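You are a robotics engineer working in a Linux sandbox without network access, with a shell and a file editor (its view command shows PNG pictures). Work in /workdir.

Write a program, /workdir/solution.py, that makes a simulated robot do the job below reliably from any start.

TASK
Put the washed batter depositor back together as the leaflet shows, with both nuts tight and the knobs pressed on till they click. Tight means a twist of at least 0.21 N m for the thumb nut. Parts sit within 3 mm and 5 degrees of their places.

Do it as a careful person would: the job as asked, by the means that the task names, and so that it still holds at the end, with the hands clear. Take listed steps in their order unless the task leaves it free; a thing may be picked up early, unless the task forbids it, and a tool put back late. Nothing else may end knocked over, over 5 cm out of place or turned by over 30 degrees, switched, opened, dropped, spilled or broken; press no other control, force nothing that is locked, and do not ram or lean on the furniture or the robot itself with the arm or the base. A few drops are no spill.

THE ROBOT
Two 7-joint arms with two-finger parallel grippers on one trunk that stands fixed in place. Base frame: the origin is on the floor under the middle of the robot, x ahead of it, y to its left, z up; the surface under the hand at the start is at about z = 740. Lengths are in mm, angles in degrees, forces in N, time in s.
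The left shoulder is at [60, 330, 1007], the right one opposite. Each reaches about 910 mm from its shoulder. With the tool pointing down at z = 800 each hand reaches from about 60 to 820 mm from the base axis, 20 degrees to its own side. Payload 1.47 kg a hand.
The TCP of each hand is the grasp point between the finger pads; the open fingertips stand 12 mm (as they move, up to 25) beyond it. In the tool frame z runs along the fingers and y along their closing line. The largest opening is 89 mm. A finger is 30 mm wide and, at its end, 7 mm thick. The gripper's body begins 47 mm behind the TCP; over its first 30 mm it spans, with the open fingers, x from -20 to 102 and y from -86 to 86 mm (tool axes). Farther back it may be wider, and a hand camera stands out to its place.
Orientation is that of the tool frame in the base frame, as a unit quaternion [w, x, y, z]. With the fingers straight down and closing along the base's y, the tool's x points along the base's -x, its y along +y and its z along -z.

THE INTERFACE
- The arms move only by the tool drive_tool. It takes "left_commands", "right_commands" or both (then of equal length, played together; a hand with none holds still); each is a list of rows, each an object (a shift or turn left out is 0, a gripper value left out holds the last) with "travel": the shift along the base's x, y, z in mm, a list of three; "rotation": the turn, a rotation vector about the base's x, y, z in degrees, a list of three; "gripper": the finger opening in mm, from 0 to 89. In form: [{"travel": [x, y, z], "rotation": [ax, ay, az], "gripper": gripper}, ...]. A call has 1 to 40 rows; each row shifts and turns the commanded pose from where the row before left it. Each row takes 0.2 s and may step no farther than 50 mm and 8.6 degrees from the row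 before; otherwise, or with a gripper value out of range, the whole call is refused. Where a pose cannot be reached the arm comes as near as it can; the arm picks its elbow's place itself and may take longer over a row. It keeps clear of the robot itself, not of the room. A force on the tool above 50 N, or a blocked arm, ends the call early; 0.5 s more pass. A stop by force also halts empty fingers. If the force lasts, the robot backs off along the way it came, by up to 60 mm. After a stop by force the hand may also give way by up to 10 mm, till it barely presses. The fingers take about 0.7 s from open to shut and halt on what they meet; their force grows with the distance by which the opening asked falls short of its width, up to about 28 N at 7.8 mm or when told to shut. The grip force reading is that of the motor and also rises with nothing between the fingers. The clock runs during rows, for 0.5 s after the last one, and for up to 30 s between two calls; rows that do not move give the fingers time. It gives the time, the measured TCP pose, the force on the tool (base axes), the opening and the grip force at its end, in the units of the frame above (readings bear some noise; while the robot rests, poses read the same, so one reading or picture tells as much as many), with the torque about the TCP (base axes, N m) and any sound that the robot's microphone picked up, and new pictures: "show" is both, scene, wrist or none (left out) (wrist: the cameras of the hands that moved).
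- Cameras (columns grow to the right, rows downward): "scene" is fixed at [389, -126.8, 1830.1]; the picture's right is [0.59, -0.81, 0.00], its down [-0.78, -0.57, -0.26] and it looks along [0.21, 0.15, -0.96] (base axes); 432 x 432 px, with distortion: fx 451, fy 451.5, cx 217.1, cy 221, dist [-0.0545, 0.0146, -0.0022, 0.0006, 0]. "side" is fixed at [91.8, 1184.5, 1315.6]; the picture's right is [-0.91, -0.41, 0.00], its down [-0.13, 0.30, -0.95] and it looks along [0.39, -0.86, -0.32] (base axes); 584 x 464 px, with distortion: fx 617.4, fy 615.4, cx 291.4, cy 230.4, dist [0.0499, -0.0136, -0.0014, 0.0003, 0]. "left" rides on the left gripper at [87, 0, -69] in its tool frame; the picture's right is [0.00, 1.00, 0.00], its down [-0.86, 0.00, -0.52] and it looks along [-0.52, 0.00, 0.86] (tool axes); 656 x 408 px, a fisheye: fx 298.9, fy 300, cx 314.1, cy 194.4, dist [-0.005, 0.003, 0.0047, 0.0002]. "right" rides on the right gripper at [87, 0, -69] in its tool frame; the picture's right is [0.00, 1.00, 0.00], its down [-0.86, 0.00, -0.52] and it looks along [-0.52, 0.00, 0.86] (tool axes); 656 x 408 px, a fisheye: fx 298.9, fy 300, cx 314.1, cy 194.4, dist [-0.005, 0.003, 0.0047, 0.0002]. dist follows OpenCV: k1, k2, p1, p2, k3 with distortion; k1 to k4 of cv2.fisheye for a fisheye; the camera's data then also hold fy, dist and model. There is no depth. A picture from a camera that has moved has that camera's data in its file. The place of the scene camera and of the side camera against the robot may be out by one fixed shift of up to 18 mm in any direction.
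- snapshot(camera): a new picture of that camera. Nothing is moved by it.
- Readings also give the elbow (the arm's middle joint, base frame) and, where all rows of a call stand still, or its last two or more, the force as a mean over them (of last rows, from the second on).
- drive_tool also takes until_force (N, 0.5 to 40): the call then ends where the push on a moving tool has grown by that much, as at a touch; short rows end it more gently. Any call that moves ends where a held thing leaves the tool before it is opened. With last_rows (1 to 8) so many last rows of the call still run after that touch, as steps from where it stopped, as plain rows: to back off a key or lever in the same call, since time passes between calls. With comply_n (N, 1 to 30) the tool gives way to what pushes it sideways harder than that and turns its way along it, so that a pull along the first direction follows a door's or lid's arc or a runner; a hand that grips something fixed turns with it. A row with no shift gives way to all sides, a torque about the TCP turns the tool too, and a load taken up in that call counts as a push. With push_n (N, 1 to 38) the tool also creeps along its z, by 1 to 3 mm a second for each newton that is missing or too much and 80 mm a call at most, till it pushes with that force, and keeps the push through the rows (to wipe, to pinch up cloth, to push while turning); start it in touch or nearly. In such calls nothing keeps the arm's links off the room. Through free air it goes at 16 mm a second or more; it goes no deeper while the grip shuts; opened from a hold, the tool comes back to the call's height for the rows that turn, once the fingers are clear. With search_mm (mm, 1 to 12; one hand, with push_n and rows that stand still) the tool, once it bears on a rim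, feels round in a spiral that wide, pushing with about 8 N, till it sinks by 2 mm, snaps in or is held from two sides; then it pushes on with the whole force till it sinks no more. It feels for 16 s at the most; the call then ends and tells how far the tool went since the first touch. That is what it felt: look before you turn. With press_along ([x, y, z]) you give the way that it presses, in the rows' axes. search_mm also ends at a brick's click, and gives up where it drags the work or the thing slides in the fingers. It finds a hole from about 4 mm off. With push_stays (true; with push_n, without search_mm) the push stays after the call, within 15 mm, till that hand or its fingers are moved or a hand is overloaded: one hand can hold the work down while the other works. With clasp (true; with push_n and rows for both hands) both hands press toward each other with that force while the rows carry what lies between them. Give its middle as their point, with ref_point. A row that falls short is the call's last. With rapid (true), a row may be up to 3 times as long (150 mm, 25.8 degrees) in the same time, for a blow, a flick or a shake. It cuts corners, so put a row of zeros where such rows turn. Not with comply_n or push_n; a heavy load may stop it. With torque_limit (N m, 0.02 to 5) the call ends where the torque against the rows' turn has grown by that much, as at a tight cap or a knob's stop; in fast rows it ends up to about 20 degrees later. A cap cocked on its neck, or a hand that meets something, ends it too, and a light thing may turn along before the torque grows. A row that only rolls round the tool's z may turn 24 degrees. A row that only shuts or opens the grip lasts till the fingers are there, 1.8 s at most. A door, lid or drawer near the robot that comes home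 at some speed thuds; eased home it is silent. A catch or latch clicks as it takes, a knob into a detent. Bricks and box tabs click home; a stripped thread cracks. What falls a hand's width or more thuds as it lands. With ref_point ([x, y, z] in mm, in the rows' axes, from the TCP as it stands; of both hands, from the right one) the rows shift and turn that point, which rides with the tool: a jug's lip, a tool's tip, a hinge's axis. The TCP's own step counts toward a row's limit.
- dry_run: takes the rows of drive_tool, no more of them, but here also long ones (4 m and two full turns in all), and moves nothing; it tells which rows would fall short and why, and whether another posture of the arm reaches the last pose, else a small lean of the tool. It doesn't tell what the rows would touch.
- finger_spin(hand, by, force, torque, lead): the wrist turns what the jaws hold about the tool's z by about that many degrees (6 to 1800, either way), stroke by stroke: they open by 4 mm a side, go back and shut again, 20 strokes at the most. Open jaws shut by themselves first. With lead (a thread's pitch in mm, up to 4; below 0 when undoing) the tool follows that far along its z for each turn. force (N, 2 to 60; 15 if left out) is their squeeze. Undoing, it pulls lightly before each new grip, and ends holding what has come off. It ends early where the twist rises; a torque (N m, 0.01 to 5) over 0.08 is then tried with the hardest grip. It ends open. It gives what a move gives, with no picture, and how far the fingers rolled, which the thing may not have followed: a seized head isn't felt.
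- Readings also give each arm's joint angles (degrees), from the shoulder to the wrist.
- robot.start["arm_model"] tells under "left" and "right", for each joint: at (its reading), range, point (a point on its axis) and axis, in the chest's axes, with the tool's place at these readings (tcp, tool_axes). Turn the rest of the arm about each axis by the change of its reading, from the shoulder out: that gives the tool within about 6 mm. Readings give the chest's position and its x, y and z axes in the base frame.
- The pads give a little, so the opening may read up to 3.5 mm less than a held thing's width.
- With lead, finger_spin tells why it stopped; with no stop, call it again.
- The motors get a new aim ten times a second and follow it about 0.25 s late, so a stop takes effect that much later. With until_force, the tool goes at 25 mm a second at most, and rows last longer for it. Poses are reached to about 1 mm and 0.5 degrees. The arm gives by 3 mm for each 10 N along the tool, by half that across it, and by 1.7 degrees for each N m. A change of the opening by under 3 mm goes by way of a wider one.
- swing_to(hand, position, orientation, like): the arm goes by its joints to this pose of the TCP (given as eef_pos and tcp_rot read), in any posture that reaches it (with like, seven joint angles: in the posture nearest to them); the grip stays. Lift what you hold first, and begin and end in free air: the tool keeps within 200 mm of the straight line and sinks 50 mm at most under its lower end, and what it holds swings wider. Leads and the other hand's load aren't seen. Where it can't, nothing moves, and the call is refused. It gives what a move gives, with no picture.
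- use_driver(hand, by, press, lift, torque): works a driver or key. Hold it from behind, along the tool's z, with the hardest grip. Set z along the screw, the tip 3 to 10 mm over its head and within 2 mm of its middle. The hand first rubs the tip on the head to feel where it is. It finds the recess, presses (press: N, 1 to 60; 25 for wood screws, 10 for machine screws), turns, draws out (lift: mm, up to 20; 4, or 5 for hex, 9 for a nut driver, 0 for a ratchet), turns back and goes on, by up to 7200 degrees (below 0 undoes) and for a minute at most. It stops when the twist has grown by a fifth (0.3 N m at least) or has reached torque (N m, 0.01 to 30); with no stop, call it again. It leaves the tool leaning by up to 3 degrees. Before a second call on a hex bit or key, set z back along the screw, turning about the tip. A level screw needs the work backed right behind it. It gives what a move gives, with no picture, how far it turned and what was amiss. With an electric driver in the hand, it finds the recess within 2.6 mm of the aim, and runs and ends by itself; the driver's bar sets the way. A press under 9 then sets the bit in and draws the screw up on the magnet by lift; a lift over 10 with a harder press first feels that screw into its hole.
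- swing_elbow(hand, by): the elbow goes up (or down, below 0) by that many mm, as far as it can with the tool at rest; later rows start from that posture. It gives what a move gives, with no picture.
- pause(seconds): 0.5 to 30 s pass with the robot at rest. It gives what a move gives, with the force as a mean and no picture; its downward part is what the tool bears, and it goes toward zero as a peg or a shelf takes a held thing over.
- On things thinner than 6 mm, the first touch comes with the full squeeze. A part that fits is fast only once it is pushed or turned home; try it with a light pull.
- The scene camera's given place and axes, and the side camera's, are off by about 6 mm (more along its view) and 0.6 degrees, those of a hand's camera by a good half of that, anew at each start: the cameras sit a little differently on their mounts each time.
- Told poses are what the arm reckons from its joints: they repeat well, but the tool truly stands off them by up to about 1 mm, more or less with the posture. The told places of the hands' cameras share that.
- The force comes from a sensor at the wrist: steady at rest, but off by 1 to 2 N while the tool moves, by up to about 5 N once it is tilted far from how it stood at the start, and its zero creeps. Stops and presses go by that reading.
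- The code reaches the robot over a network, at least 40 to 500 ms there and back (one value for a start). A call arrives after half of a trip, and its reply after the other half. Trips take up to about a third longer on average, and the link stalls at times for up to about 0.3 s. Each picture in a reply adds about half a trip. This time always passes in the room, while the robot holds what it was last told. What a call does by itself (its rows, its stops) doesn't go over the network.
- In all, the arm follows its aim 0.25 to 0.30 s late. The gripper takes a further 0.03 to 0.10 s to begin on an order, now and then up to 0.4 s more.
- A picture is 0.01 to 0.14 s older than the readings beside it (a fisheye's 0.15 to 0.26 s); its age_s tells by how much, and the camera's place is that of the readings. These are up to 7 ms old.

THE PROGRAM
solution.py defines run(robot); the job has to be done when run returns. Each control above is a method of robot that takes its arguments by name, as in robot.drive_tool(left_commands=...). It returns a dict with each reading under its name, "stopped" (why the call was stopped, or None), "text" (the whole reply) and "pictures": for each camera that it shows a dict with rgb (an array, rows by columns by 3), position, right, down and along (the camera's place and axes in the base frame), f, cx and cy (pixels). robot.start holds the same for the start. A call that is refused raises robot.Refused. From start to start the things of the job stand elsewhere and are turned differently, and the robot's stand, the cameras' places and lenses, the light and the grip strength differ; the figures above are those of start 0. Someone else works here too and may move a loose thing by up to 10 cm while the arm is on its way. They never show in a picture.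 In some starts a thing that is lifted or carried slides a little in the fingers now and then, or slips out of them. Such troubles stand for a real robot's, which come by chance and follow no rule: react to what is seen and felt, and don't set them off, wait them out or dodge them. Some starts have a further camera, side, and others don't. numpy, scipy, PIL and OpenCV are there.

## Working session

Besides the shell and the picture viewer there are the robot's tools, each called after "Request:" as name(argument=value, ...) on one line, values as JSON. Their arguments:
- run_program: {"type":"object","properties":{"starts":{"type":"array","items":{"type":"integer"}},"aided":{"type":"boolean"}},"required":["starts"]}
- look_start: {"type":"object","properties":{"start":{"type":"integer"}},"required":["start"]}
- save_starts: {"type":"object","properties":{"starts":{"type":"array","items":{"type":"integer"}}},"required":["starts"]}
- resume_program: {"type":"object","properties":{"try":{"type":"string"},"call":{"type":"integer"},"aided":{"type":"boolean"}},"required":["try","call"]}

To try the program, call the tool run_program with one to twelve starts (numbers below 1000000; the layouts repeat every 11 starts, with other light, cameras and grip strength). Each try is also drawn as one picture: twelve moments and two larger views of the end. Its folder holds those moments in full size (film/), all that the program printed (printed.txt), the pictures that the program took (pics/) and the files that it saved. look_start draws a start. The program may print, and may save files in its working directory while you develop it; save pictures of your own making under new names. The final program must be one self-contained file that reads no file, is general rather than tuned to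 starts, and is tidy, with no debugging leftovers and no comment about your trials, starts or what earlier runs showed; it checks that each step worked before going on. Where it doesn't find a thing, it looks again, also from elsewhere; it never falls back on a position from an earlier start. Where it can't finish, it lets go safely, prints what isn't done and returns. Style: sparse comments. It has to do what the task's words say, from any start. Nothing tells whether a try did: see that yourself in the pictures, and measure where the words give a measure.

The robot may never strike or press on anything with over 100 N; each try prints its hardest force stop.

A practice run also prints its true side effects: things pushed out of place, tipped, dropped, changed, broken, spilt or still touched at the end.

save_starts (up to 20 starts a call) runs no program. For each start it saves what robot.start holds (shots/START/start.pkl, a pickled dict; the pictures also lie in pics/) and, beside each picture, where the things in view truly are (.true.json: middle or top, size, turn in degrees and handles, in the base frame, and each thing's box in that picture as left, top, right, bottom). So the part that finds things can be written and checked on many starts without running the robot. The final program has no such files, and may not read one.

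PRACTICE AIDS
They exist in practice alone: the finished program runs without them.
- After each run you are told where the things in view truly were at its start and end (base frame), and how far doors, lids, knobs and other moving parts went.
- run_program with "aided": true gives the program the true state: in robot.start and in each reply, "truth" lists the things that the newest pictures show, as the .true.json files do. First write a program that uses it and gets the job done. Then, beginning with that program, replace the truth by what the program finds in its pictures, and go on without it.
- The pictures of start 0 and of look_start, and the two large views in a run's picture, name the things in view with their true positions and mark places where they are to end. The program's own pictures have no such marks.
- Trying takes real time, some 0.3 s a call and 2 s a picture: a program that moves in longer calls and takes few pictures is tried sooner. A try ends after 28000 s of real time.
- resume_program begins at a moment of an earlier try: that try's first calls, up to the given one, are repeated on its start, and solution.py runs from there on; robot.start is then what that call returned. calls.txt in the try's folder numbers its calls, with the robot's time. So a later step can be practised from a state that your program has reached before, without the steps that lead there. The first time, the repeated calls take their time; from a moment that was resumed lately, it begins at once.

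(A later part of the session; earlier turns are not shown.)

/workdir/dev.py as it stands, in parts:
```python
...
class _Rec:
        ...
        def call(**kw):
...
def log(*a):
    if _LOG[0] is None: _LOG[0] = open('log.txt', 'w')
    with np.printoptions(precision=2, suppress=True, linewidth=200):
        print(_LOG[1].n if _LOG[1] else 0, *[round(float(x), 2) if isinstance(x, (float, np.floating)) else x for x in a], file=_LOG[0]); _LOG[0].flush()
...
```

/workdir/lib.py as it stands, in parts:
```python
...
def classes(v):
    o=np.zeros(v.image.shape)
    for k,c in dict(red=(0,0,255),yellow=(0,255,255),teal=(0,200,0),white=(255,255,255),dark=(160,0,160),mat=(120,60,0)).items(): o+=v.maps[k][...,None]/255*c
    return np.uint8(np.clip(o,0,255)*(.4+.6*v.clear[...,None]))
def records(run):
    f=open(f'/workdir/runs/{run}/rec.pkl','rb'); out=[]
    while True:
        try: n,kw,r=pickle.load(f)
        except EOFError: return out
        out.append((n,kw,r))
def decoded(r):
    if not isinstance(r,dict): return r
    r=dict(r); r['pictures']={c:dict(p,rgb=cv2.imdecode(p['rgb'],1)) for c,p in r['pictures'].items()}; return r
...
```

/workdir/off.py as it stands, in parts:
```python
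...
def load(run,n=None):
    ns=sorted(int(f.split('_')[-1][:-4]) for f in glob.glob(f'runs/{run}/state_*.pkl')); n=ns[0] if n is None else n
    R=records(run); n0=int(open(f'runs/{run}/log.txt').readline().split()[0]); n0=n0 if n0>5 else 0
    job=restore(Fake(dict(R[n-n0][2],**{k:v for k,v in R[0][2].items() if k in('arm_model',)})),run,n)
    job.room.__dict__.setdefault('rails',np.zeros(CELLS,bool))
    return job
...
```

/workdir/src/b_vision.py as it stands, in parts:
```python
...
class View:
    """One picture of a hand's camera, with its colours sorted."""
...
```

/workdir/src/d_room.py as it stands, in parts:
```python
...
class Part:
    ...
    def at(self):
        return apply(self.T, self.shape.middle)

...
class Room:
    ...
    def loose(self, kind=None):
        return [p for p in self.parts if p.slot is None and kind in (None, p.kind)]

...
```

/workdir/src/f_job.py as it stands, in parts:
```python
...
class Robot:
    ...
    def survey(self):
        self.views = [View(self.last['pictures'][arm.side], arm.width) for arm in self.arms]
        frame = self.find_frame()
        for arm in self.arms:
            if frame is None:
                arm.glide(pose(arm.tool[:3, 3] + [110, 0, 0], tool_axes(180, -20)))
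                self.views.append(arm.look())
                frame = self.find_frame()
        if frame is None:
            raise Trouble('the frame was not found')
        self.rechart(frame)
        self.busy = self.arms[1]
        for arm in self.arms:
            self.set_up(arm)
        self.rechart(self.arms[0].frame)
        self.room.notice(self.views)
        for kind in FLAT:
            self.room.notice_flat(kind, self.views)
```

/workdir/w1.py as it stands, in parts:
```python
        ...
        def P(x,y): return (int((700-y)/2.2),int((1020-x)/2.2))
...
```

```bash
cd /workdir; cat > S <<'E'
#!/bin/bash
# S runprefix: troubles of each run in a batch
for r in runs/$1*; do echo "== $r $(tail -1 $r/log.txt)"; grep "TROUBLE\|SLID\|REFUSED\|Error\|searched\|pressed" $r/log.txt | cut -c1-${3:-90} | head -${2:-14}; done
E
chmod +x S; ./S 020
```

```text
== runs/020_start22 198 cpu 105.34
62 TROUBLE it is not where it was
73 TROUBLE it is not where it was
84 TROUBLE it is not where it was
95 TROUBLE it is not where it was
107 TROUBLE it is not where it was
118 TROUBLE it is not where it was
129 TROUBLE it is not where it was
140 TROUBLE it is not where it was
151 TROUBLE it is not where it was
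162 TROUBLE it is not where it was
173 TROUBLE it is not where it was
184 TROUBLE it is not where it was
195 TROUBLE it is not where it was
== runs/020_start23 671 cpu 528.57
101   SLID
123 TROUBLE it slipped from the fingers
218 TROUBLE it has moved
233 TROUBLE it slipped from the fingers
336 TROUBLE it slipped from the fingers
387   SLID
408 TROUBLE it has moved
419 TROUBLE it has moved
443 TROUBLE it was not found, or there is no way to take it
461 TROUBLE it was not found, or there is no way to take it
479 TROUBLE it was not found, or there is no way to take it
497 TROUBLE it was not found, or there is no way to take it
519 TROUBLE it was not found, or there is no way to take it
545 TROUBLE it was not found, or there is no way to take it
== runs/020_start25 580 cpu 109.75
59 TROUBLE it has moved
== runs/020_start26 624 cpu 100.14
131 TROUBLE it has moved
154   searched [-0.68 -1.26  2.03] [-0.3  0.2 -0.1]
403   SLID
536   SLID
== runs/020_start27 586 cpu 121.5
503 TROUBLE stopped in row 15 (right hand): the arm was blocked; the commanded pose is now
507 TROUBLE stopped in row 4 (right hand): the arm was blocked (forearm on something outsi
511 TROUBLE stopped in row 3 (right hand): the arm was blocked (forearm on something outsi
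516 TROUBLE stopped in row 2 (right hand): the arm was blocked (forearm on something outsi
== runs/020_start29 578 cpu 103.12
== runs/020_start30 666 cpu 124.21
126 TROUBLE it has moved
446 TROUBLE it slipped from the fingers
== runs/020_start31 611 cpu 113.93
154   searched [1.51 0.36 0.47] [-10.8   6.    9.4]
331   searched [-0.64 -0.56 -0.62] [ 0.4  0.  -1.1]
350   SLID
```

```bash
cd /workdir; ./L 020_start22 200 | head -40; ./C 020_start22 54 66
```

```text
0 frame [(np.float64(0.5), array([673.99,  19.05])), (np.float64(0.49), array([673.65,  19.08])), (np.float64(0.4), array([665.38,  23.1 ]))]
27 level 740.03
28 cal [ 0.16  0.69 -6.18] [677.58  20.25 740.06] 0.12 0.92
52 level 740.13
53 cal [-3.51  2.09 -3.06] [677.51  19.96 739.82] -0.0 0.93
53 CHECKPOINT nozzle 3 108.4
59 plan piston [784.47 -75.18 789.06] 0 right 10.03 [37.5 24. ] 26 None [-52.5  24. ] 0 [398.58  -8.14]
59   walled in 99
62   sight 1 [783.21 -77.6  740.06] 0.15 free [783.47 -78.21 739.69] 0.72 0.14
62 TROUBLE it is not where it was
65 CHECKPOINT nozzle 3 158.5
70 plan piston [784.47 -75.18 789.06] 0 right 14.03 [37.5 24. ] 26 None [-52.5  24. ] 0 [398.58  -8.14]
70   walled in 99
73   sight 1 [782.92 -77.39 740.06] 0.16 free [782.87 -77.87 739.57] 0.95 0.15
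73 TROUBLE it is not where it was
76 CHECKPOINT nozzle 3 175.7
81 plan piston [784.47 -75.18 789.06] 0 right 18.03 [37.5 24. ] 26 None [-52.5  24. ] 0 [398.58  -8.14]
81   walled in 99
84   sight 1 [782.79 -77.36 740.06] 0.14 free [782.83 -77.75 739.22] 0.7 0.14
84 TROUBLE it is not where it was
87 CHECKPOINT nozzle 3 192.5
92 plan piston [784.47 -75.18 789.06] 0 right 22.03 [37.5 24. ] 26 None [-52.5  24. ] 0 [398.58  -8.14]
92   walled in 99
95   sight 1 [783.17 -77.48 740.06] 0.14 free [783.28 -77.84 739.41] 0.51 0.17
95 TROUBLE it is not where it was
98 CHECKPOINT nozzle 3 210.2
103 plan piston [784.47 -75.18 789.06] 0 right 26.03 [37.5 24. ] 26 None [-52.5  24. ] 0 [398.58  -8.14]
103   walled in 99
107   sight 1 [782.84 -77.44 740.06] 0.18 free [783.31 -78.13 739.71] 1.03 0.17
107 TROUBLE it is not where it was
110 CHECKPOINT nozzle 3 228.9
115 plan piston [784.47 -75.18 789.06] 0 right 30.03 [37.5 24. ] 26 None [-52.5  24. ] 0 [398.58  -8.14]
115   walled in 99
118   sight 1 [783.07 -77.52 740.06] 0.17 free [783.17 -78.   739.27] 0.58 0.17
118 TROUBLE it is not where it was
121 CHECKPOINT nozzle 3 245.7
126 plan piston [784.47 -75.18 789.06] 0 right 34.03 [37.5 24. ] 26 None [-52.5  24. ] 0 [398.58  -8.14]
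126   walled in 99
129   sight 1 [783.65 -77.79 740.06] 0.16 free [783.8  -78.16 739.57] 0.47 0.15
129 TROUBLE it is not where it was
54     drive l 13  [469.8, 329.7, 1089.6] F [-0.1, -0.3, 0.2] w 29.9 0.1 E 363  
55     drive r 11  [746.0, -131.5, 974.6] F [-1.3, 0.1, -1.3] w 29.9 0.0 E -288  
56     drive r 1  [745.9, -131.5, 974.9] F [-1.4, 0.2, -1.3] w 88.3 0.0 E -288  
57     drive r 2 {'show': 'wrist'} [745.9, -131.5, 974.9] F [-1.2, 0.1, -1.2] w 88.3 0.1 E -288  
58     drive r 5  [748.3, -45.5, 974.3] F [-1.1, 0.1, -1.2] w 88.8 0.1 E -263  
59     drive r 2 {'show': 'wrist'} [748.4, -45.4, 974.6] F [-1.3, 0.1, -1.3] w 88.8 0.1 E -263  
59 plan piston [784.47 -75.18 789.06] 0 right 10.03 [37.5 24. ] 26 None [-52.5  24. ] 0 [398.58  -8.14]
59   walled in 99
60     drive r 5  [782.8, -77.3, 930.7] F [-1.0, 0.2, -0.8] w 88.8 0.0 E -278  
61     drive r 1  [782.7, -77.2, 930.9] F [-0.8, 0.1, -0.9] w 26.0 0.1 E -277  
62     drive r 2 {'show': 'wrist'} [782.7, -77.2, 930.9] F [-0.8, 0.1, -0.8] w 26.0 0.0 E -277  
62   sight 1 [783.21 -77.6  740.06] 0.15 free [783.47 -78.21 739.69] 0.72 0.14
62 TROUBLE it is not where it was
63     drive r 1  [782.7, -77.2, 930.9] F [-0.7, 0.1, -0.8] w 34.0 0.1 E -277  
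64     drive r 1 {'until_force': 15} [782.4, -76.9, 941.2] F [-1.1, 0.1, -0.8] w 34.0 0.0 E -277  
65     drive r 2 {'show': 'wrist'} [782.5, -77.1, 940.7] F [-1.2, 0.0, -0.8] w 34.0 0.0 E -277  
65 CHECKPOINT nozzle 3 158.5
66     drive r 5  [745.9, -131.0, 975.8] F [-1.0, 0.2, -1.0] w 34.0 0.0 E -290  
```

```bash
cd /workdir; cat u3.py; cat > P.py <<'E'
# P.py run call... : raw pictures (and class maps with -c) of these calls
from off import *
run=glob.glob('runs/'+sys.argv[1]+'*')[-1][5:] if not glob.glob('runs/'+sys.argv[1]) else sys.argv[1]
R=records(run); n0=int(open(f'runs/{run}/log.txt').readline().split()[0]); n0=n0 if n0>5 else 0
ims=[]
for n in [int(a) for a in sys.argv[2:] if a[0]!='-']:
    r=decoded(R[n-n0][2])
    for c in r['pictures']:
        if c in('left','right'):
            im=r['pictures'][c]['rgb'][...,::-1].copy(); cv2.putText(im,f'{n} {c}',(5,20),0,.6,(0,255,255),2); ims.append(im)
            if '-c' in sys.argv: ims.append(classes(View(r['pictures'][c],r[c+'_width'])))
if len(ims)%2: ims.append(ims[0]*0)
cv2.imwrite('v/p.png',np.vstack([np.hstack(ims[i:i+2]) for i in range(0,len(ims),2)]))
E
python3 P.py 020_start22 57 62 -c; python3 -c "
from off import *
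j=load('020_start22'); print([(p.kind,p.at.round(),round(p.score,2)) for p in j.room.loose()])"
```

```text
from u1 import *
run=sys.argv[1]; calls=[int(a) for a in sys.argv[2:]]
V=views(run); n0=int(open(f'runs/{run}/log.txt').readline().split()[0])
V=[v for v in V if v.call>0]
print([v.call+n0 for v in V])
if calls: V=[v for v in V if v.call+n0 in calls]
mont([bgr(v) for v in V],2,'v/a.png',labels=[v.call+n0 for v in V])
[('knob', array([ 504., -138.,  750.]), np.float64(1.92)), ('ring', array([ 446., -207.,  743.]), np.float64(1.91)), ('knob', array([469.,  96., 750.]), np.float64(1.88)), ('knob', array([521., -61., 750.]), np.float64(1.88)), ('ring', array([436., 208., 743.]), np.float64(1.87)), ('ring', array([589.,  -5., 743.]), np.float64(1.85)), ('piston', array([770., 143., 789.]), np.float64(1.83)), ('piston', array([612., 361., 789.]), np.float64(1.79)), ('barrel', array([736., 363., 788.]), np.float64(1.76)), ('nut', array([785., -75., 749.]), np.float64(1.75)), ('barrel', array([655., 441., 788.]), np.float64(1.63)), ('nozzle', array([598.,  49., 762.]), np.float64(1.6)), ('nut', array([ 766., -172.,  749.]), np.float64(1.56)), ('nozzle', array([584., -50., 757.]), np.float64(1.54)), ('nozzle', array([537., 155., 762.]), np.float64(1.5)), ('piston', array([504., 390., 789.]), np.float64(1.47)), ('barrel', array([501., 322., 788.]), np.float64(1.45)), ('piston', array([784., -75., 789.]), np.float64(1.04)), ('plate', array([ 677., -242.,  764.]), np.float64(1.89)), ('bar', array([ 679., -315.,  760.]), np.float64(1.79))]
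```

View /workdir/v/p.png

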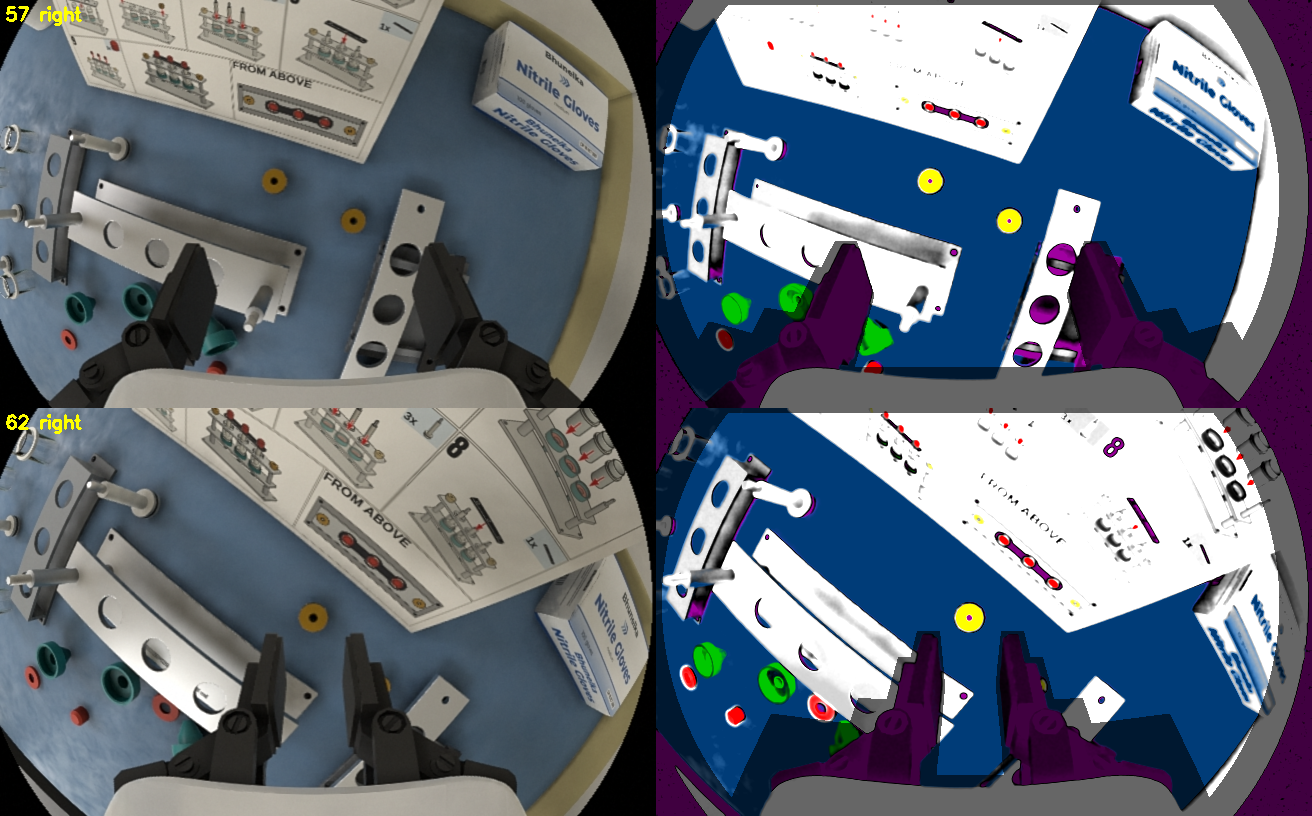

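```bash
cd /workdir; ./L 020_start23 2000 | grep -v "in slot\|CHECKP" | head -150 | cut -c1-150 | awk '$1>=95' | head -110
```

```text
95   grip ring 35.9 3.1 [ 0.89 -0.07 -0.91]
96   in hand [-1.75 -0.04 -3.55] -0.79 0.23
101   in hand [1.96 0.12 3.44] 0.8 0.92
101   SLID
106 plan nozzle [736.81 507.84 762.5 ] 0 left 1.41 [52.5  6. ] 57 -62.0 [-127.54    6.  ] 0 
112   sight 1 [735.98 508.55 740.65] 0.9 free [735.35 507.53 739.87] 1.42 0.89
112 plan nozzle [735.98 508.55 762.65] 0 left 4.52 [45.  6.] 57 -62.0 [-127.54    6.  ] 0 
115   sight 2 [735.93 508.64 740.65] 0.88 free [735.49 507.85 740.24] 1.1 0.89
119   grip nozzle 45.6 16.6 [-0.34  0.06  0.09]
120   in hand [-0.42  0.06 -0.04] -0.02 1.0
123 TROUBLE it slipped from the fingers
127 plan nozzle [558.75 172.6  762.5 ] 0 left 0.26 [-60.   0.] 57 -62.0 [-127.54    0.  ] 0 
130   sight 1 [557.51 171.97 740.65] 0.8 free [557.38 171.7  740.23] 0.73 0.78
130 plan nozzle [557.51 171.97 762.65] 0 left 4.0 [-60.   0.] 57 -62.0 [-127.54    0.  ] 0 
132   sight 2 [557.42 171.88 740.65] 0.77 free [557.1  171.92 740.04] 0.48 0.77
135   grip nozzle 45.9 17.2 [-0.22  0.52 -0.12]
136   in hand [-0.3   0.01  0.16] 0.29 0.76
143   in hand [ 0.29 -0.   -0.13] 0.35 0.88
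151   lowered [ 0.55 -0.23  1.67] [ 0.2 -0.1  0.5]
154 plan nozzle [572.8  242.02 762.5 ] 0 left 0.07 [-120.    0.] 57 0.0 [-120.04    0.  ] 0 
157   sight 1 [572.71 243.14 740.65] 0.9 free [573.18 242.75 740.7 ] 0.9 0.89
157 plan nozzle [572.71 243.14 762.65] 0 left 4.02 [-120.    0.] 57 0.0 [-120.04    0.  ] 0 
159   sight 2 [572.7  243.06 740.65] 0.91 free [573.17 243.2  740.47] 0.66 0.91
163   grip nozzle 46.4 17.9 [-0.    0.94 -0.42]
164   in hand [-0.37 -0.05 -0.16] -0.03 0.93
169   in hand [0.01 0.01 0.13] 0.35 0.92
176   lowered [ 0.24 -0.36  1.54] [-0.1  0.2  0.3]
179 plan nozzle [742.72 411.24 757.04] 58 left 22.47 [-0.16  6.  ] 52 None [-67.5   64.44] 0 [506.32 128.89]
184   sight 1 [726.42 412.44 744.64] 0.96 free [726.57 412.35 745.24] 53.95 0.96
184 plan nozzle [744.13 411.53 757.67] 54 left 9.58 [-2.96  6.  ] 52 62.0 [59.96 59.7 ] 0 
186   sight 2 [726.36 411.99 744.92] 0.88 free [726.38 411.98 744.81] 54.36 0.89
191   grip nozzle 46.4 20.9 [ 0.23  0.54 -0.54]
192   in hand [-2.3  -0.13  2.98] 0.71 0.68
200   in hand [-0.19 -0.   -0.71] -2.3 0.85
210   lowered [ 0.66 -0.22 -0.42] [0.6 0.7 0.1]
213 plan ring [442.   180.24 743.5 ] 0 left 0.42 [60.  0.] 48 -62.0 [-127.54    0.  ] 0 
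216   sight 1 [440.91 180.16 740.65] 0.99 free [440.41 179.35 738.67] 0.42 0.99
216 plan ring [440.91 180.16 743.65] 0 left 4.0 [60.  0.] 48 -62.0 [-127.54    0.  ] 0 
218   sight 2 [440.89 180.15 740.65] 0.5 free [440.41 179.36 738.68] 0.47 0.5
218 TROUBLE it has moved
221 plan ring [421.72  70.57 743.5 ] 0 left 0.0 [60.  0.] 48 -62.0 [-127.54    0.  ] 0 
224   sight 1 [421.74  69.95 740.65] 0.99 free [421.46  69.45 739.4 ] 0.5 0.98
224 plan ring [421.74  69.95 743.65] 0 left 4.0 [60.  0.] 48 -62.0 [-127.54    0.  ] 0 
226   sight 2 [421.84  69.85 740.65] 0.94 free [421.69  69.55 740.12] 0.55 0.98
229   grip ring 36.5 4.6 [ 0.56 -0.35 -0.81]
230   in hand [-0.28 -0.02  0.16] -0.09 1.0
233 TROUBLE it slipped from the fingers
237 plan ring [455.86 232.87 743.5 ] 0 left 0.1 [-60.   0.] 48 -62.0 [-127.54    0.  ] 0 
240   sight 1 [456.45 233.14 740.65] 1.0 free [456.27 233.41 739.91] 0.64 1.0
240 plan ring [456.45 233.14 743.65] 0 left 4.0 [-60.   0.] 48 -62.0 [-127.54    0.  ] 0 
242   sight 2 [456.24 232.77 740.65] 0.96 free [455.98 233.29 739.82] 0.07 0.97
245   grip ring 36.5 4.7 [ 1.26 -0.17 -0.91]
246   in hand [-0.04  0.    0.14] -0.03 1.0
251   in hand [ 0.45  0.04 -0.45] 0.16 0.93
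253   lowered [ 0.36 -0.   14.86] [0.1 0.2 0.6]
256 plan ring [526.05  65.07 743.5 ] 0 left 0.64 [-30.   0.] 48 0.0 [-127.54    0.  ] 0 
259   sight 1 [525.91  64.76 740.65] 0.93 free [525.21  65.2  738.9 ] 0.45 0.93
259 plan ring [525.91  64.76 743.65] 0 left 4.0 [-30.   0.] 48 0.0 [-127.54    0.  ] 0 
261   sight 2 [525.78  64.85 740.65] 0.95 free [525.92  64.78 740.82] 0.67 0.95
264   grip ring 37.3 5.8 [ 0.82 -1.25 -0.81]
265   in hand [ 0.2  -0.01 -0.05] 0.19 0.98
270   in hand [ 0.09  0.04 -0.05] 0.02 0.96
277   lowered [ 0.4  -0.44 14.55] [0.4 0.1 0.5]
280 plan ring [614.42 168.29 743.5 ] 0 left 10.74 [ 0. 24.] 48 None [-127.5   24. ] 0 [438.94  68.62]
284   sight 1 [614.78 168.57 740.65] 0.86 free [614.05 168.64 738.25] 0.85 0.94
284 plan ring [614.78 168.57 743.65] 0 left 13.98 [ 0. 24.] 48 None [-127.5   24. ] 0 [439.22  68.98]
286   sight 2 [614.78 168.53 740.65] 0.83 free [614.38 168.57 739.64] 0.32 0.86
289   grip ring 37.3 6.2 [ 0.44 -0.53 -1.13]
290   in hand [-0.92  0.02  0.67] -0.34 0.7
295   in hand [ 0.21 -0.04 -0.09] -0.12 0.97
300 plan ring [440.24  69.96 743.5 ] 0 left 0.17 [-127.5    0. ] 48 62.0 [-120.04    0.  ] 0 
303   sight 1 [440.23  69.93 740.65] 0.95 free [440.62  70.44 739.34] 0.14 0.97
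303 plan ring [440.23  69.93 743.65] 0 left 4.0 [-127.5    0. ] 48 62.0 [-120.04    0.  ] 0 
305   sight 2 [440.19  70.01 740.65] 0.93 free [440.36  70.24 740.24] 0.17 0.95
308   grip ring 37.3 6.3 [ 1.21 -1.21 -0.91]
309   in hand [ 0.06 -0.01  0.5 ] -0.02 0.99
313   in hand [ 0.53  0.02 -0.42] 0.06 0.99
318   lowered [ 0.21  0.   14.82] [0.2 0.2 0.7]
321 plan barrel [807.65 252.9  788.  ] 0 left 1.88 [-15.  18.] 49 -62.0 [-105.04   18.  ] 0 
326   sight 1 [807.77 253.15 740.65] 0.83 free [813.34 252.44 741.15] 6.58 0.76
326 plan barrel [807.77 253.15 788.15] 0 left 5.2 [-15.  18.] 49 -62.0 [-105.04   18.  ] 0 
328   sight 2 [807.75 253.05 740.65] 0.77 free [812.32 251.54 742.22] 5.6 0.85
332   grip barrel 37.3 17.2 [-0.86 -0.04 -0.21]
333   in hand [-0.07 -0.18  0.33] 0.42 0.71
336 TROUBLE it slipped from the fingers
343   seek barrel [703.1  96.9] [(array([594.89, 559.43, 788.  ]), 0, np.float64(1.58)), (array([447.67, 295.6 , 788.  ]), 0, np.float64(1.35))]
345   seek barrel [790.  10.] [(array([594.89, 559.43, 788.  ]), 0, np.float64(1.58)), (array([447.67, 295.6 , 788.  ]), 0, np.float64(1.35))]
347   seek barrel [790. 200.] [(array([594.89, 559.43, 788.  ]), 0, np.float64(1.58)), (array([447.67, 295.6 , 788.  ]), 0, np.float64(1.35))]
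349   seek barrel [590.  10.] [(array([594.89, 559.43, 788.  ]), 0, np.float64(1.58)), (array([447.67, 295.6 , 788.  ]), 0, np.float64(1.35)), (array(
349 plan barrel [632.51  82.19 763.63] 82 right 37.96 [-0.35 48.  ] 57 None [-37.5  48. ] 82.45 [430.34  58.95]
349 plan barrel [594.89 559.43 788.  ] 0 left 0.23 [-30.   0.] 49 0.0 [-127.54    0.  ] 0 
352   sight 1 [594.47 560.06 740.65] 0.71 free [599.44 557.38 741.02] 6.38 0.9
352 plan barrel [594.47 560.06 788.15] 0 left 4.0 [-30.   0.] 49 0.0 [-127.54    0.  ] 0 
354   sight 2 [594.96 559.72 740.65] 0.69 free [595.08 560.07 740.67] 0.45 0.69
357   grip barrel 38.1 17.3 [0.24 0.18 0.38]
358   in hand [0.16 0.04 0.13] 0.48 0.86
363   in hand [ 0.42  0.03 -0.48] 0.29 0.91
370   lowered [0.69 0.04 1.44] [-0.1  0.3  0. ]
373 plan barrel [447.67 295.6  788.  ] 0 left 0.11 [-112.5    0. ] 49 62.0 [-120.04    0.  ] 0 
376   sight 1 [449.25 294.14 740.65] 0.71 free [447.68 290.06 740.58] 5.23 0.88
376 plan barrel [449.25 294.14 788.15] 0 left 4.0 [-112.5    0. ] 49 62.0 [-120.04    0.  ] 0 
378   sight 2 [449.   293.93 740.65] 0.71 free [449.18 294.49 740.17] 0.38 0.73
381   grip barrel 37.5 21.1 [-0.3  -0.23 -0.12]
382   in hand [0.02 0.03 0.17] 0.5 0.89
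387   in hand [ 0.54 -0.04  2.68] 0.65 0.91
387   SLID
393   lowered [0.32 0.16 2.47] [ 0.5  0.2 -0.4]
396 plan barrel [632.51  82.19 763.63] 82 right 38.0 [-0.35 48.  ] 57 None [-37.5  48. ] 82.45 [420.34  48.95]
403   sight 1 [586.6  100.8  766.19] 0.37 free [587.88 103.54 766.48] 90.07 0.6
403 plan barrel [634.09  99.84 765.58] 91 right 42.26 [-1.15 60.  ] 57 None [-37.5  60. ] 90.73 [418.68  49.92]
```

```bash
cd /workdir; ./C 020_start23 120 126 | cut -c1-200; ./C 020_start23 230 236| cut -c1-200;  ./C 020_start23 333 343| cut -c1-200; ./C 020_start30 440 452| cut -c1-200; ./L 020_start23 2000 | grep -v "in slot\|CHECKP" | awk '$1>=396' | head -24
```

```text
120     drive l 2 {'show': 'wrist'} [738.3, 511.4, 794.9] F [0.0, 0.0, -0.2] w 45.6 17.3 E 377  
120   in hand [-0.42  0.06 -0.04] -0.02 1.0
121     drive l 4 {'until_force': 15} [738.6, 511.1, 824.7] F [0.3, 0.0, -0.4] w 45.6 17.1 E 376  
122     drive l 6  [738.2, 511.2, 978.1] F [-0.1, 0.2, -0.7] w 45.6 17.1 E 383  
123     drive l 24  [713.3, 325.7, 978.5] F [-0.2, -1.4, -0.4] w 36.7 0.1 E 338 stopped in row 11 (left hand): the held thing left the tool; the commanded pose is now the measured one ['heard: thud', 
123 TROUBLE it slipped from the fingers
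124     pause r 0 {'seconds': 2} [469.4, -330.5, 1089.7] F [0.1, 0.0, -0.2] w 30.0 0.0 E -300  
125     drive l 1  [713.6, 328.7, 978.5] F [-0.1, 0.0, -0.1] w 44.8 0.0 E 338  
126     drive l 1 {'until_force': 15} [713.5, 329.0, 988.4] F [0.0, 0.4, -0.4] w 44.8 0.1 E 338  
230     drive l 2 {'show': 'wrist'} [422.4, 69.5, 765.5] F [-0.3, 0.5, 2.7] w 36.5 3.8 E 243  
230   in hand [-0.28 -0.02  0.16] -0.09 1.0
231     drive l 4 {'until_force': 15} [421.8, 70.1, 794.2] F [0.4, 0.3, 0.1] w 36.5 4.1 E 256  
232     drive l 4  [421.6, 69.6, 860.2] F [0.3, 0.2, -0.3] w 36.5 4.2 E 284  
233     drive l 26  [567.9, 62.4, 864.1] F [0.8, -1.0, -0.5] w 34.0 0.1 E 254 stopped in row 16 (left hand): the held thing left the tool; the commanded pose is now the measured one ['heard: thud', 's
233 TROUBLE it slipped from the fingers
234     pause r 0 {'seconds': 2} [469.5, -330.7, 1089.6] F [0.1, 0.0, -0.3] w 30.0 0.1 E -299  
235     drive l 1  [568.2, 64.5, 862.9] F [0.5, 0.0, -0.3] w 42.1 0.1 E 253  
236     drive l 3 {'until_force': 15} [567.2, 64.7, 898.7] F [0.3, 0.1, -0.2] w 42.1 0.1 E 259  
333     drive l 2 {'show': 'wrist'} [805.9, 253.3, 819.8] F [0.2, 0.2, -0.6] w 37.3 17.2 E 303  
333   in hand [-0.07 -0.18  0.33] 0.42 0.71
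334     drive l 4 {'until_force': 15} [805.5, 253.5, 850.1] F [0.0, 0.1, -1.0] w 37.3 16.7 E 304  
335     drive l 4  [806.2, 253.4, 915.6] F [0.2, -0.1, -0.9] w 37.3 16.8 E 305  
336     drive l 14  [703.1, 96.9, 918.4] F [0.2, 2.2, -1.1] w 28.9 0.0 E 304 stopped in row 12 (left hand): the held thing left the tool; the commanded pose is now the measured one ['heard: thud', 'st
336 TROUBLE it slipped from the fingers
337     pause r 0 {'seconds': 2} [469.4, -330.6, 1089.6] F [-0.4, 0.0, -0.2] w 30.0 0.0 E -299  
338     drive l 1  [701.6, 94.1, 918.3] F [-0.1, 0.2, -0.3] w 36.7 0.1 E 304  
339     drive l 1 {'until_force': 15} [701.4, 94.0, 928.6] F [-0.1, 0.2, -0.6] w 36.7 0.2 E 304  
340     drive l 2 {'show': 'wrist'} [701.4, 94.2, 928.2] F [0.1, 0.3, -0.5] w 36.7 0.1 E 304  
341     drive l 11  [665.3, 110.5, 975.6] F [0.1, -0.1, -0.5] w 36.7 0.3 E 291  
342     drive l 1  [665.4, 110.5, 975.4] F [0.1, 0.0, -0.7] w 88.8 0.0 E 291  
343     drive l 2 {'show': 'wrist'} [665.4, 110.5, 975.4] F [-0.1, -0.1, -0.4] w 88.8 0.1 E 291  
343   in slot barrel [ 0.14 -0.56 -1.46] 0.32 0.48
343   in slot barrel [-0.13  1.57  0.31] 0.35 0.37
343   in slot barrel [-0.03 -0.11  7.6 ] 0.21 0.15
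343   seek barrel [703.1  96.9] [(array([594.89, 559.43, 788.  ]), 0, np.float64(1.58)), (array([447.67, 295.6 , 788.  ]), 0, np.float64(1.35))]
440     drive r 5 {'until_force': 5} [420.1, -209.0, 773.2] F [-0.6, -0.2, 0.8] w 38.4 0.0 E -292  
441     drive r 2  [420.0, -210.1, 769.3] F [-0.7, -0.3, 0.5] w 38.4 0.1 E -291  
442     drive r 1  [420.0, -210.0, 769.4] F [-0.7, -0.3, 0.6] w 27.2 21.7 E -291  
442   grip nut 27.2 21.7 [-0.11 -0.31 -0.1 ]
443     drive r 2 {'show': 'wrist'} [420.0, -210.0, 769.4] F [-0.6, -0.3, 0.7] w 27.2 22.4 E -291  
443   in hand [ 0.18 -0.1  -0.58] -0.08 1.0
444     drive r 4 {'until_force': 15} [419.9, -210.4, 799.9] F [-0.7, -0.2, -0.1] w 27.2 22.8 E -308  
445     drive r 6  [420.1, -210.4, 931.8] F [-0.8, -0.4, 0.0] w 27.2 22.4 E -366  
446     drive r 18  [591.2, -102.4, 934.2] F [-0.9, 0.0, 0.3] w 18.4 0.0 E -244 stopped in row 13 (right hand): the held thing left the tool; the commanded pose is now the measured one ['heard: thud',
446 TROUBLE it slipped from the fingers
447     pause r 0 {'seconds': 2} [591.2, -103.8, 934.6] F [-0.8, -0.3, 0.7] w 18.4 0.0 E -245  
448     drive r 1  [591.2, -103.8, 934.6] F [-0.6, -0.3, 0.8] w 26.4 0.1 E -245  
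449     drive r 1 {'until_force': 15} [591.9, -103.7, 945.4] F [-0.6, -0.1, 0.9] w 26.4 0.1 E -247  
450     drive r 2 {'show': 'wrist'} [591.7, -103.8, 944.8] F [-0.7, -0.1, 0.7] w 26.4 0.1 E -247  
450 CHECKPOINT nut 1 1010.6
450 plan nut [ 525.97 -146.7   748.73] 180 right 26.95 [82.5 48. ] 39 None [-90. -28.] -104 [528.73 -58.78]
451     drive r 9  [524.7, -157.2, 864.5] F [-1.3, 0.3, 0.4] w 26.4 0.1 E -312  
452     drive r 1  [524.6, -157.0, 864.5] F [-1.4, 0.2, 0.3] w 38.4 0.0 E -312  
396 plan barrel [632.51  82.19 763.63] 82 right 38.0 [-0.35 48.  ] 57 None [-37.5  48. ] 82.45 [420.34  48.95]
403   sight 1 [586.6  100.8  766.19] 0.37 free [587.88 103.54 766.48] 90.07 0.6
403 plan barrel [634.09  99.84 765.58] 91 right 42.26 [-1.15 60.  ] 57 None [-37.5  60. ] 90.73 [418.68  49.92]
408   sight 2 [587.12 108.13 761.3 ] 0.33 free [586.81 114.83 758.59] 85.4 0.23
408 TROUBLE it has moved
411 plan barrel [634.09  99.84 765.58] 91 right 42.18 [-1.15 60.  ] 57 None [-37.5  60. ] 90.73 [418.68  49.92]
414   sight 1 [584.74  88.45 756.2 ] 0.44 free [585.4   85.92 757.31] 85.22 0.71
414 plan barrel [631.66  87.69 763.53] 81 right 39.22 [-0.93 54.  ] 57 None [-37.5  54. ] 81.12 [419.53  49.7 ]
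419   sight 2 [585.74  86.3  753.62] 0.21 free [586.53  84.79 748.6 ] 78.47 0.23
419 TROUBLE it has moved
428   seek barrel [617.9  88. ] [(array([631.66,  87.69, 763.53]), 81, 1.3), (array([633.98, 121.08, 763.63]), 86, np.float64(1.18)), (array([633.95,  36.7 , 763.63]), 87
443 TROUBLE it was not found, or there is no way to take it
461 TROUBLE it was not found, or there is no way to take it
479 TROUBLE it was not found, or there is no way to take it
497 TROUBLE it was not found, or there is no way to take it
519 TROUBLE it was not found, or there is no way to take it
545 TROUBLE it was not found, or there is no way to take it
559 plan nut [571.82  54.95 749.5 ] 0 left 10.46 [-172.5    6. ] 39 None [-142.5    6. ] 0 [437.18  57.83]
562   sight 1 [572.23  55.53 740.65] 1.0 free [572.21  55.58 739.96] 1.1 1.0
562 plan nut [572.23  55.53 749.65] 0 left 13.63 [-172.5    6. ] 39 None [-142.5    6. ] 0 [437.18  57.83]
564   sight 2 [572.15  55.33 740.65] 1.0 free [572.35  55.46 739.94] 0.71 1.0
567   grip nut 27.3 20.7 [ 0.28 -0.46  0.21]
568   in hand [-0.16 -0.01  0.32] 0.34 1.0
573   in hand [0.61 0.01 2.26] 0.44 1.0
```

```bash
cd /workdir; python3 P.py 020_start23 339 343 345 347 349 403
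```

```text
(no output)
```

```bash
cd /workdir; python3 P.py 020_start23 340 343 345 347 349 403
```

```text
(no output)
```

View /workdir/v/p.png

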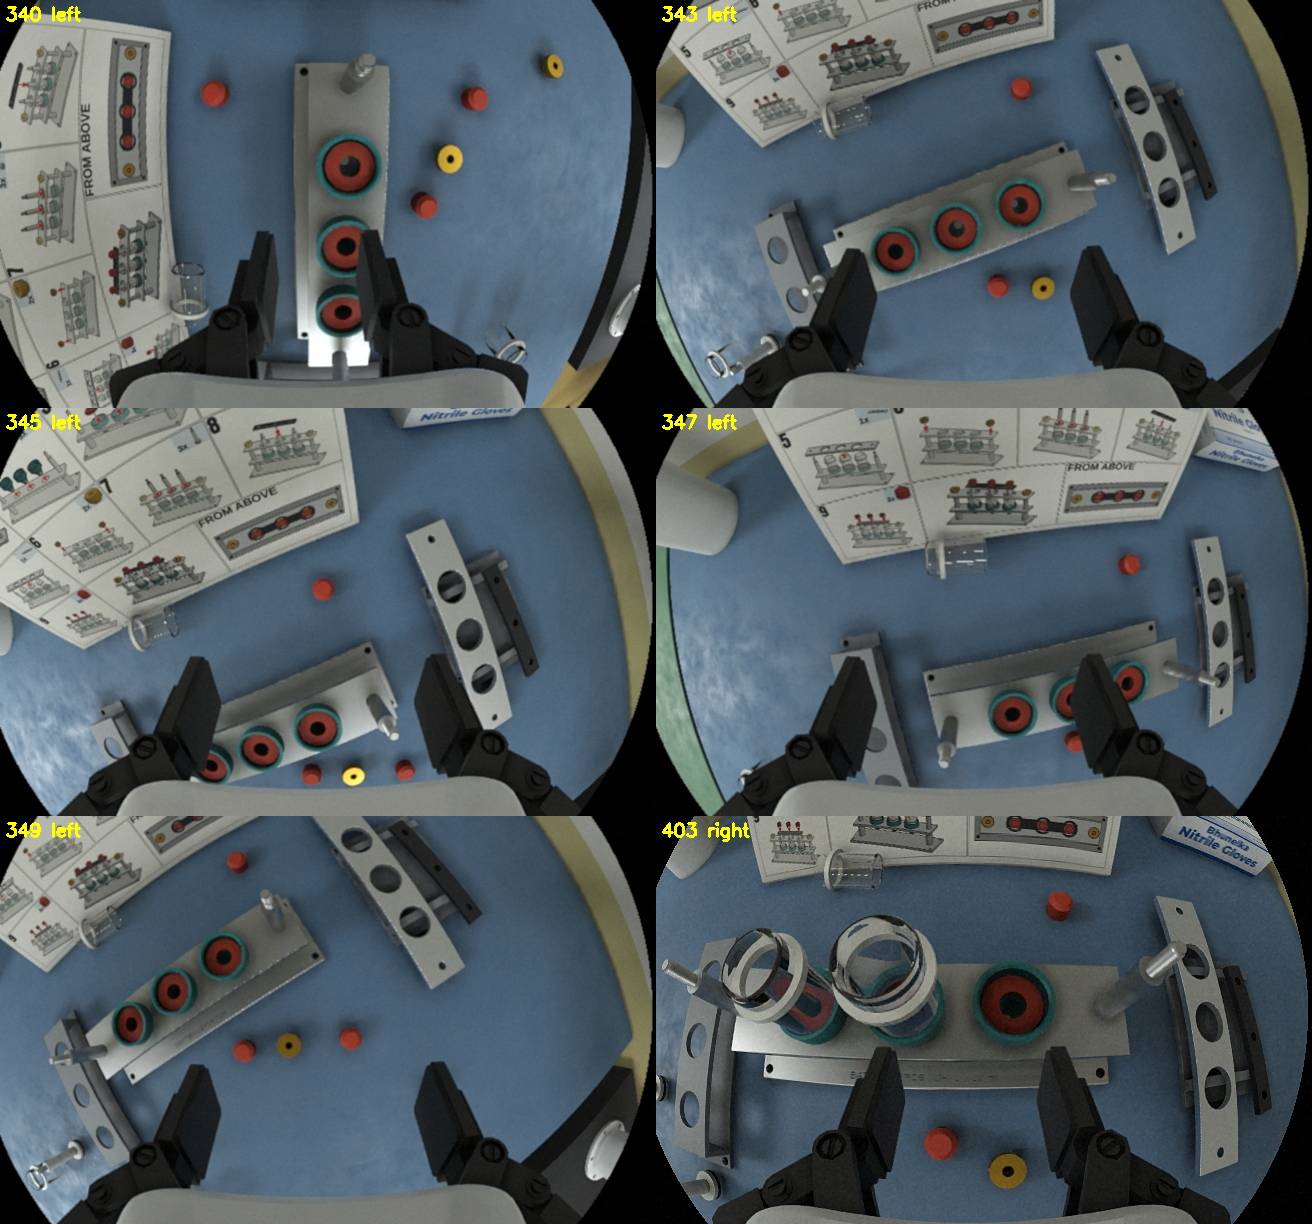

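```bash
cd /workdir; ./C 020_start27 497 524 | cut -c1-210 | grep -v "sight\|in hand"; ./L 020_start31 2000 | grep -v "in slot\|CHECKP\|sight\|in hand\|grip" | awk '$1>=335' | head -20
```

```text
497     drive r 3  [677.9, 114.4, 946.0] F [0.7, 0.0, 0.2] w 24.0 23.5 E -197  
498     drive r 2  [678.1, 114.5, 946.0] F [1.1, 0.1, 0.5] w 24.0 23.0 E -196  
499     drive r 20 {'until_force': 6.0} [678.2, 115.3, 921.8] F [0.4, 0.0, 1.3] w 24.0 23.0 E -195 stopped in row 20 (right hand): TOUCH 
499   lowered [ 0.17  0.49 -0.33] [0.4 0.  1.3]
500     drive r 1  [678.2, 115.4, 921.7] F [0.8, 0.0, 0.7] w 31.2 0.2 E -195  
501     drive r 4  [677.8, 114.6, 966.1] F [0.7, 0.0, 0.6] w 31.2 0.0 E -199  
502     drive r 2 {'show': 'wrist'} [677.8, 114.6, 966.1] F [0.8, 0.2, 0.7] w 31.2 0.1 E -199  
502   in slot bar [ 0.15 -0.13  0.79] 0.64 0.81
502 CHECKPOINT knob 3 1201.7
502 plan knob [448.85 148.89 750.52] 0 left 0.7 [0. 0.] 35 0.0 [-127.53    0.  ] 0 
503     drive r 15  [485.5, -293.6, 1077.7] F [1.0, 0.0, 0.4] w 31.2 0.0 E -374 stopped in row 15 (right hand): the arm was blocked; the commanded pose is now the measured one ['the right forearm leant on somet
503 TROUBLE stopped in row 15 (right hand): the arm was blocked; the commanded pose is now the measured one
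504     drive r 1  [484.8, -293.5, 1077.3] F [1.1, 0.4, 0.5] w 39.1 0.0 E -373  ['the right forearm leant on something, up to 16 N', 'stops so far: 1']
505     drive r 1 {'until_force': 15} [485.0, -294.2, 1087.4] F [0.8, 0.0, 0.5] w 39.1 0.0 E -373  ['the right forearm leant on something, up to 12 N', 'stops so far: 1']
506     drive r 2 {'show': 'wrist'} [485.2, -294.1, 1087.4] F [0.8, 0.1, 0.7] w 39.1 0.1 E -374  ['stops so far: 1']
506 CHECKPOINT knob 3 1211.6
506 plan knob [448.85 148.89 750.52] 0 left 0.7 [0. 0.] 35 0.0 [-127.53    0.  ] 0 
507     drive r 4  [472.9, -313.0, 1084.7] F [1.0, 0.1, 0.9] w 39.1 0.1 E -373 stopped in row 4 (right hand): the arm was blocked (forearm on something outside); the commanded pose is now the measured one ['the
507 TROUBLE stopped in row 4 (right hand): the arm was blocked (forearm on something outside); the commanded pose is now the measured one
508     drive r 1  [472.3, -312.9, 1084.1] F [0.9, 0.1, 0.8] w 47.2 0.0 E -372  ['the right forearm leant on something, up to 31 N', 'hardest press of base, trunk or arm so far: 49 N', 'stops so far: 2']
509     drive r 1 {'until_force': 15} [472.4, -313.1, 1093.5] F [0.7, 0.2, 0.5] w 47.2 0.2 E -373  ['the right forearm leant on something, up to 28 N', 'hardest press of base, trunk or arm so far: 49 N', 'stops
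510     drive r 2 {'show': 'wrist'} [472.4, -313.3, 1093.6] F [0.9, 0.3, 0.6] w 47.2 0.0 E -373  ['the right forearm leant on something, up to 13 N', 'hardest press of base, trunk or arm so far: 49 N', 'stops s
510 CHECKPOINT knob 3 1219.2
510 plan knob [448.85 148.89 750.52] 0 left 0.7 [0. 0.] 35 0.0 [-127.53    0.  ] 0 
511     drive r 3  [471.3, -320.9, 1085.5] F [1.1, 0.1, 0.7] w 47.2 0.1 E -372 stopped in row 3 (right hand): the arm was blocked (forearm on something outside); the commanded pose is now the measured one ['the
511 TROUBLE stopped in row 3 (right hand): the arm was blocked (forearm on something outside); the commanded pose is now the measured one
512     drive r 1  [470.6, -320.7, 1084.4] F [1.0, 0.1, 0.6] w 55.2 0.1 E -373  ['the right forearm leant on something, up to 47 N', 'hardest press of base, trunk or arm so far: 59 N', 'stops so far: 3']
513     drive r 1 {'until_force': 15} [470.7, -321.1, 1094.2] F [0.6, 0.0, 0.5] w 55.2 0.2 E -371  ['the right forearm leant on something, up to 36 N', 'hardest press of base, trunk or arm so far: 59 N', 'stops
514     drive r 2 {'show': 'wrist'} [470.6, -320.9, 1094.7] F [1.2, 0.1, 0.8] w 55.2 0.0 E -371  ['the right forearm leant on something, up to 22 N', 'hardest press of base, trunk or arm so far: 59 N', 'stops s
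514 CHECKPOINT knob 3 1226.8
514 plan knob [448.85 148.89 750.52] 0 left 0.7 [0. 0.] 35 0.0 [-127.53    0.  ] 0 
515     drive r 3  [471.2, -322.9, 1086.5] F [0.7, 0.2, 0.6] w 55.2 0.1 E -372  ['the right forearm leant on something, up to 48 N', 'hardest press of base, trunk or arm so far: 59 N', 'stops so far: 3']
516     drive r 3  [470.3, -322.1, 1086.3] F [0.6, 0.2, 0.7] w 55.2 0.0 E -372 stopped in row 2 (right hand): the arm was blocked (forearm on something outside); the commanded pose is now the measured one ['the
516 TROUBLE stopped in row 2 (right hand): the arm was blocked (forearm on something outside); the commanded pose is now the measured one
517     drive r 1  [469.6, -323.1, 1085.7] F [0.9, 0.3, 0.6] w 63.1 0.0 E -372  ['the right forearm leant on something, up to 46 N', 'hardest press of base, trunk or arm so far: 59 N', 'stops so far: 4']
518     drive r 1 {'until_force': 15} [469.2, -322.5, 1095.0] F [0.9, 0.3, 0.7] w 63.1 0.0 E -372  ['the right forearm leant on something, up to 28 N', 'hardest press of base, trunk or arm so far: 59 N', 'stops
519     drive r 2 {'show': 'wrist'} [469.2, -322.5, 1095.1] F [1.0, 0.3, 0.9] w 63.1 0.1 E -372  ['the right forearm leant on something, up to 14 N', 'hardest press of base, trunk or arm so far: 59 N', 'stops s
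519 CHECKPOINT knob 3 1235.1
519 plan knob [448.85 148.89 750.52] 0 left 0.7 [0. 0.] 35 0.0 [-127.53    0.  ] 0 
520     drive r 3  [471.6, -324.6, 1088.0] F [0.8, 0.1, 0.3] w 63.1 0.1 E -371  ['the right forearm leant on something, up to 34 N', 'hardest press of base, trunk or arm so far: 59 N', 'stops so far: 4']
521     drive l 10  [448.5, 147.3, 863.7] F [-0.4, -0.7, -0.1] w 21.6 0.0 E 305  ['the right forearm leant on something, up to 42 N', 'hardest press of base, trunk or arm so far: 59 N', 'stops so far: 4']
522     drive l 1  [448.4, 147.7, 864.1] F [-0.2, -0.8, -0.4] w 34.8 0.1 E 304  ['the right forearm leant on something, up to 39 N', 'hardest press of base, trunk or arm so far: 59 N', 'stops so far: 4']
523     drive l 2 {'show': 'wrist'} [448.4, 147.7, 864.1] F [-0.1, -0.5, -0.7] w 34.8 0.0 E 304  ['the right forearm leant on something, up to 38 N', 'hardest press of base, trunk or arm so far: 59 N', 'stops s
523 plan knob [449.14 148.68 750.32] 0 left 4.2 [0. 0.] 35 0.0 [-127.53    0.  ] 0 
524     drive l 4  [449.3, 148.2, 796.5] F [-0.4, -0.4, -0.1] w 34.8 0.0 E 277  ['the right forearm leant on something, up to 40 N', 'hardest press of base, trunk or arm so far: 59 N', 'stops so far: 4']
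339 plan nut [ 777.73 -102.55  749.21] 0 right 13.66 [67.5 30. ] 39 None [-52.5  30. ] 0 [438.73 -48.34]
350   SLID
355 plan nut [440.24 -49.32 749.21] 0 left 0.96 [0. 0.] 39 122.0 [90.06  0.  ] 0 
361 plan nut [441.29 -50.1  748.98] 0 left 4.46 [0. 0.] 39 122.0 [90.06  0.  ] 0 
376   lowered [0.2  0.13 0.63] [ 1.4 -0.5 -0.6]
377   turned [ 0.6  -0.27  8.43] [-0.07  0.15  0.02]
378   pulled [ 0.6  -0.27  8.43] [ 1.3 -0.6 -0.3]
380   spun [ 0.6  -0.47  4.93] None
381   spun [-0.1  -0.27  2.43] None
382   spun [-0.2   0.03  1.63] the twist at the wrist rose to the torque asked for
385 plan nut [539.44  25.75 749.21] 0 left 8.17 [-52.5   0. ] 39 None [-142.5    0. ] 0 [470.  10.]
389 plan nut [539.71  24.75 748.98] 0 left 12.17 [-52.5   0. ] 39 None [-142.5    0. ] 0 [470.  10.]
404 plan nut [470.97   9.78 749.21] 0 left 11.97 [-142.5    0. ] 39 None [-142.5    0. ] 0 [470.  50.]
407 plan nut [471.09   9.85 748.98] 0 left 15.97 [-142.5    0. ] 39 None [-142.5    0. ] 0 [470.  50.]
421 plan nut [470.57  49.72 749.21] 0 left 15.97 [-142.5    0. ] 39 None [-142.5    0. ] 0 [470.  10.]
424 plan nut [470.32  49.94 748.98] 0 left 19.97 [-142.5    0. ] 39 None [-142.5    0. ] 0 [470.  10.]
438 plan nut [471.04  10.14 749.21] 0 left 19.97 [-142.5    0. ] 39 None [-142.5    0. ] 0 [470.  50.]
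441 plan nut [471.1   10.13 748.98] 0 left 23.97 [-142.5    0. ] 39 None [-142.5    0. ] 0 [470.  50.]
456 plan nut [470.54  49.42 749.21] 0 left 23.97 [-142.5    0. ] 39 None [-142.5    0. ] 0 [470.  10.]
459 plan nut [470.48  49.7  748.98] 0 left 27.97 [-142.5    0. ] 39 None [-142.5    0. ] 0 [470.  10.]
```

```bash
cd /workdir; ls runs/020_start27/film | head -20; grep -c "leant" runs/020*/log.txt runs/019*/log.txt; python3 - <<'E'
from off import *
R=records('020_start27')
for n in (0,502,503,507,520): r=R[n][2]; print(n,r['right_joint angles'],r['right_elbow'],r['right_eef_pos'])
j=load('020_start27'); print(j.room.sides,[a.elbow_limit for a in j.arms])
r=decoded(R[0][2]); print(list(r['pictures']))
ims=[cv2.resize(p['rgb'][...,::-1],None,fx=600/p['rgb'].shape[0],fy=600/p['rgb'].shape[0]) for c,p in r['pictures'].items() if c in('scene','side')]
cv2.imwrite('v/p.png',np.hstack(ims))
E
```

```text
00_0s.png
01_39s.png
02_79s.png
03_140s.png
04_196s.png
05_278s.png
06_388s.png
07_538s.png
08_823s.png
09_1013s.png
10_1186s.png
11_1352s.png
runs/020_start22/log.txt:0
runs/020_start23/log.txt:0
runs/020_start25/log.txt:0
runs/020_start26/log.txt:0
runs/020_start27/log.txt:83
runs/020_start29/log.txt:0
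runs/020_start30/log.txt:0
runs/020_start31/log.txt:0
runs/019_start2/log.txt:0
0 [55.7, -18.0, -16.9, 106.1, -5.1, 91.2, -140.6] [47.9, -374.0, 1301.0] [374.6, -114.4, 1139.0]
502 [31.4, 52.6, -9.2, 48.6, 43.0, 67.3, -76.3] [290.0, -199.0, 1143.9] [677.8, 114.6, 966.1]
503 [41.9, -15.5, -32.2, 112.9, -8.5, 77.2, 4.8] [51.9, -374.8, 1301.0] [485.5, -293.6, 1077.7]
507 [39.9, -15.3, -32.0, 111.0, -8.9, 82.2, 7.4] [51.0, -373.8, 1300.9] [472.9, -313.0, 1084.7]
520 [37.8, -15.2, -31.8, 110.1, -8.2, 83.5, 7.3] [50.2, -371.9, 1301.0] [471.6, -324.6, 1088.0]
[-484.  726.] [374.0, np.float64(591.0)]
['scene', 'right', 'left', 'side']
```

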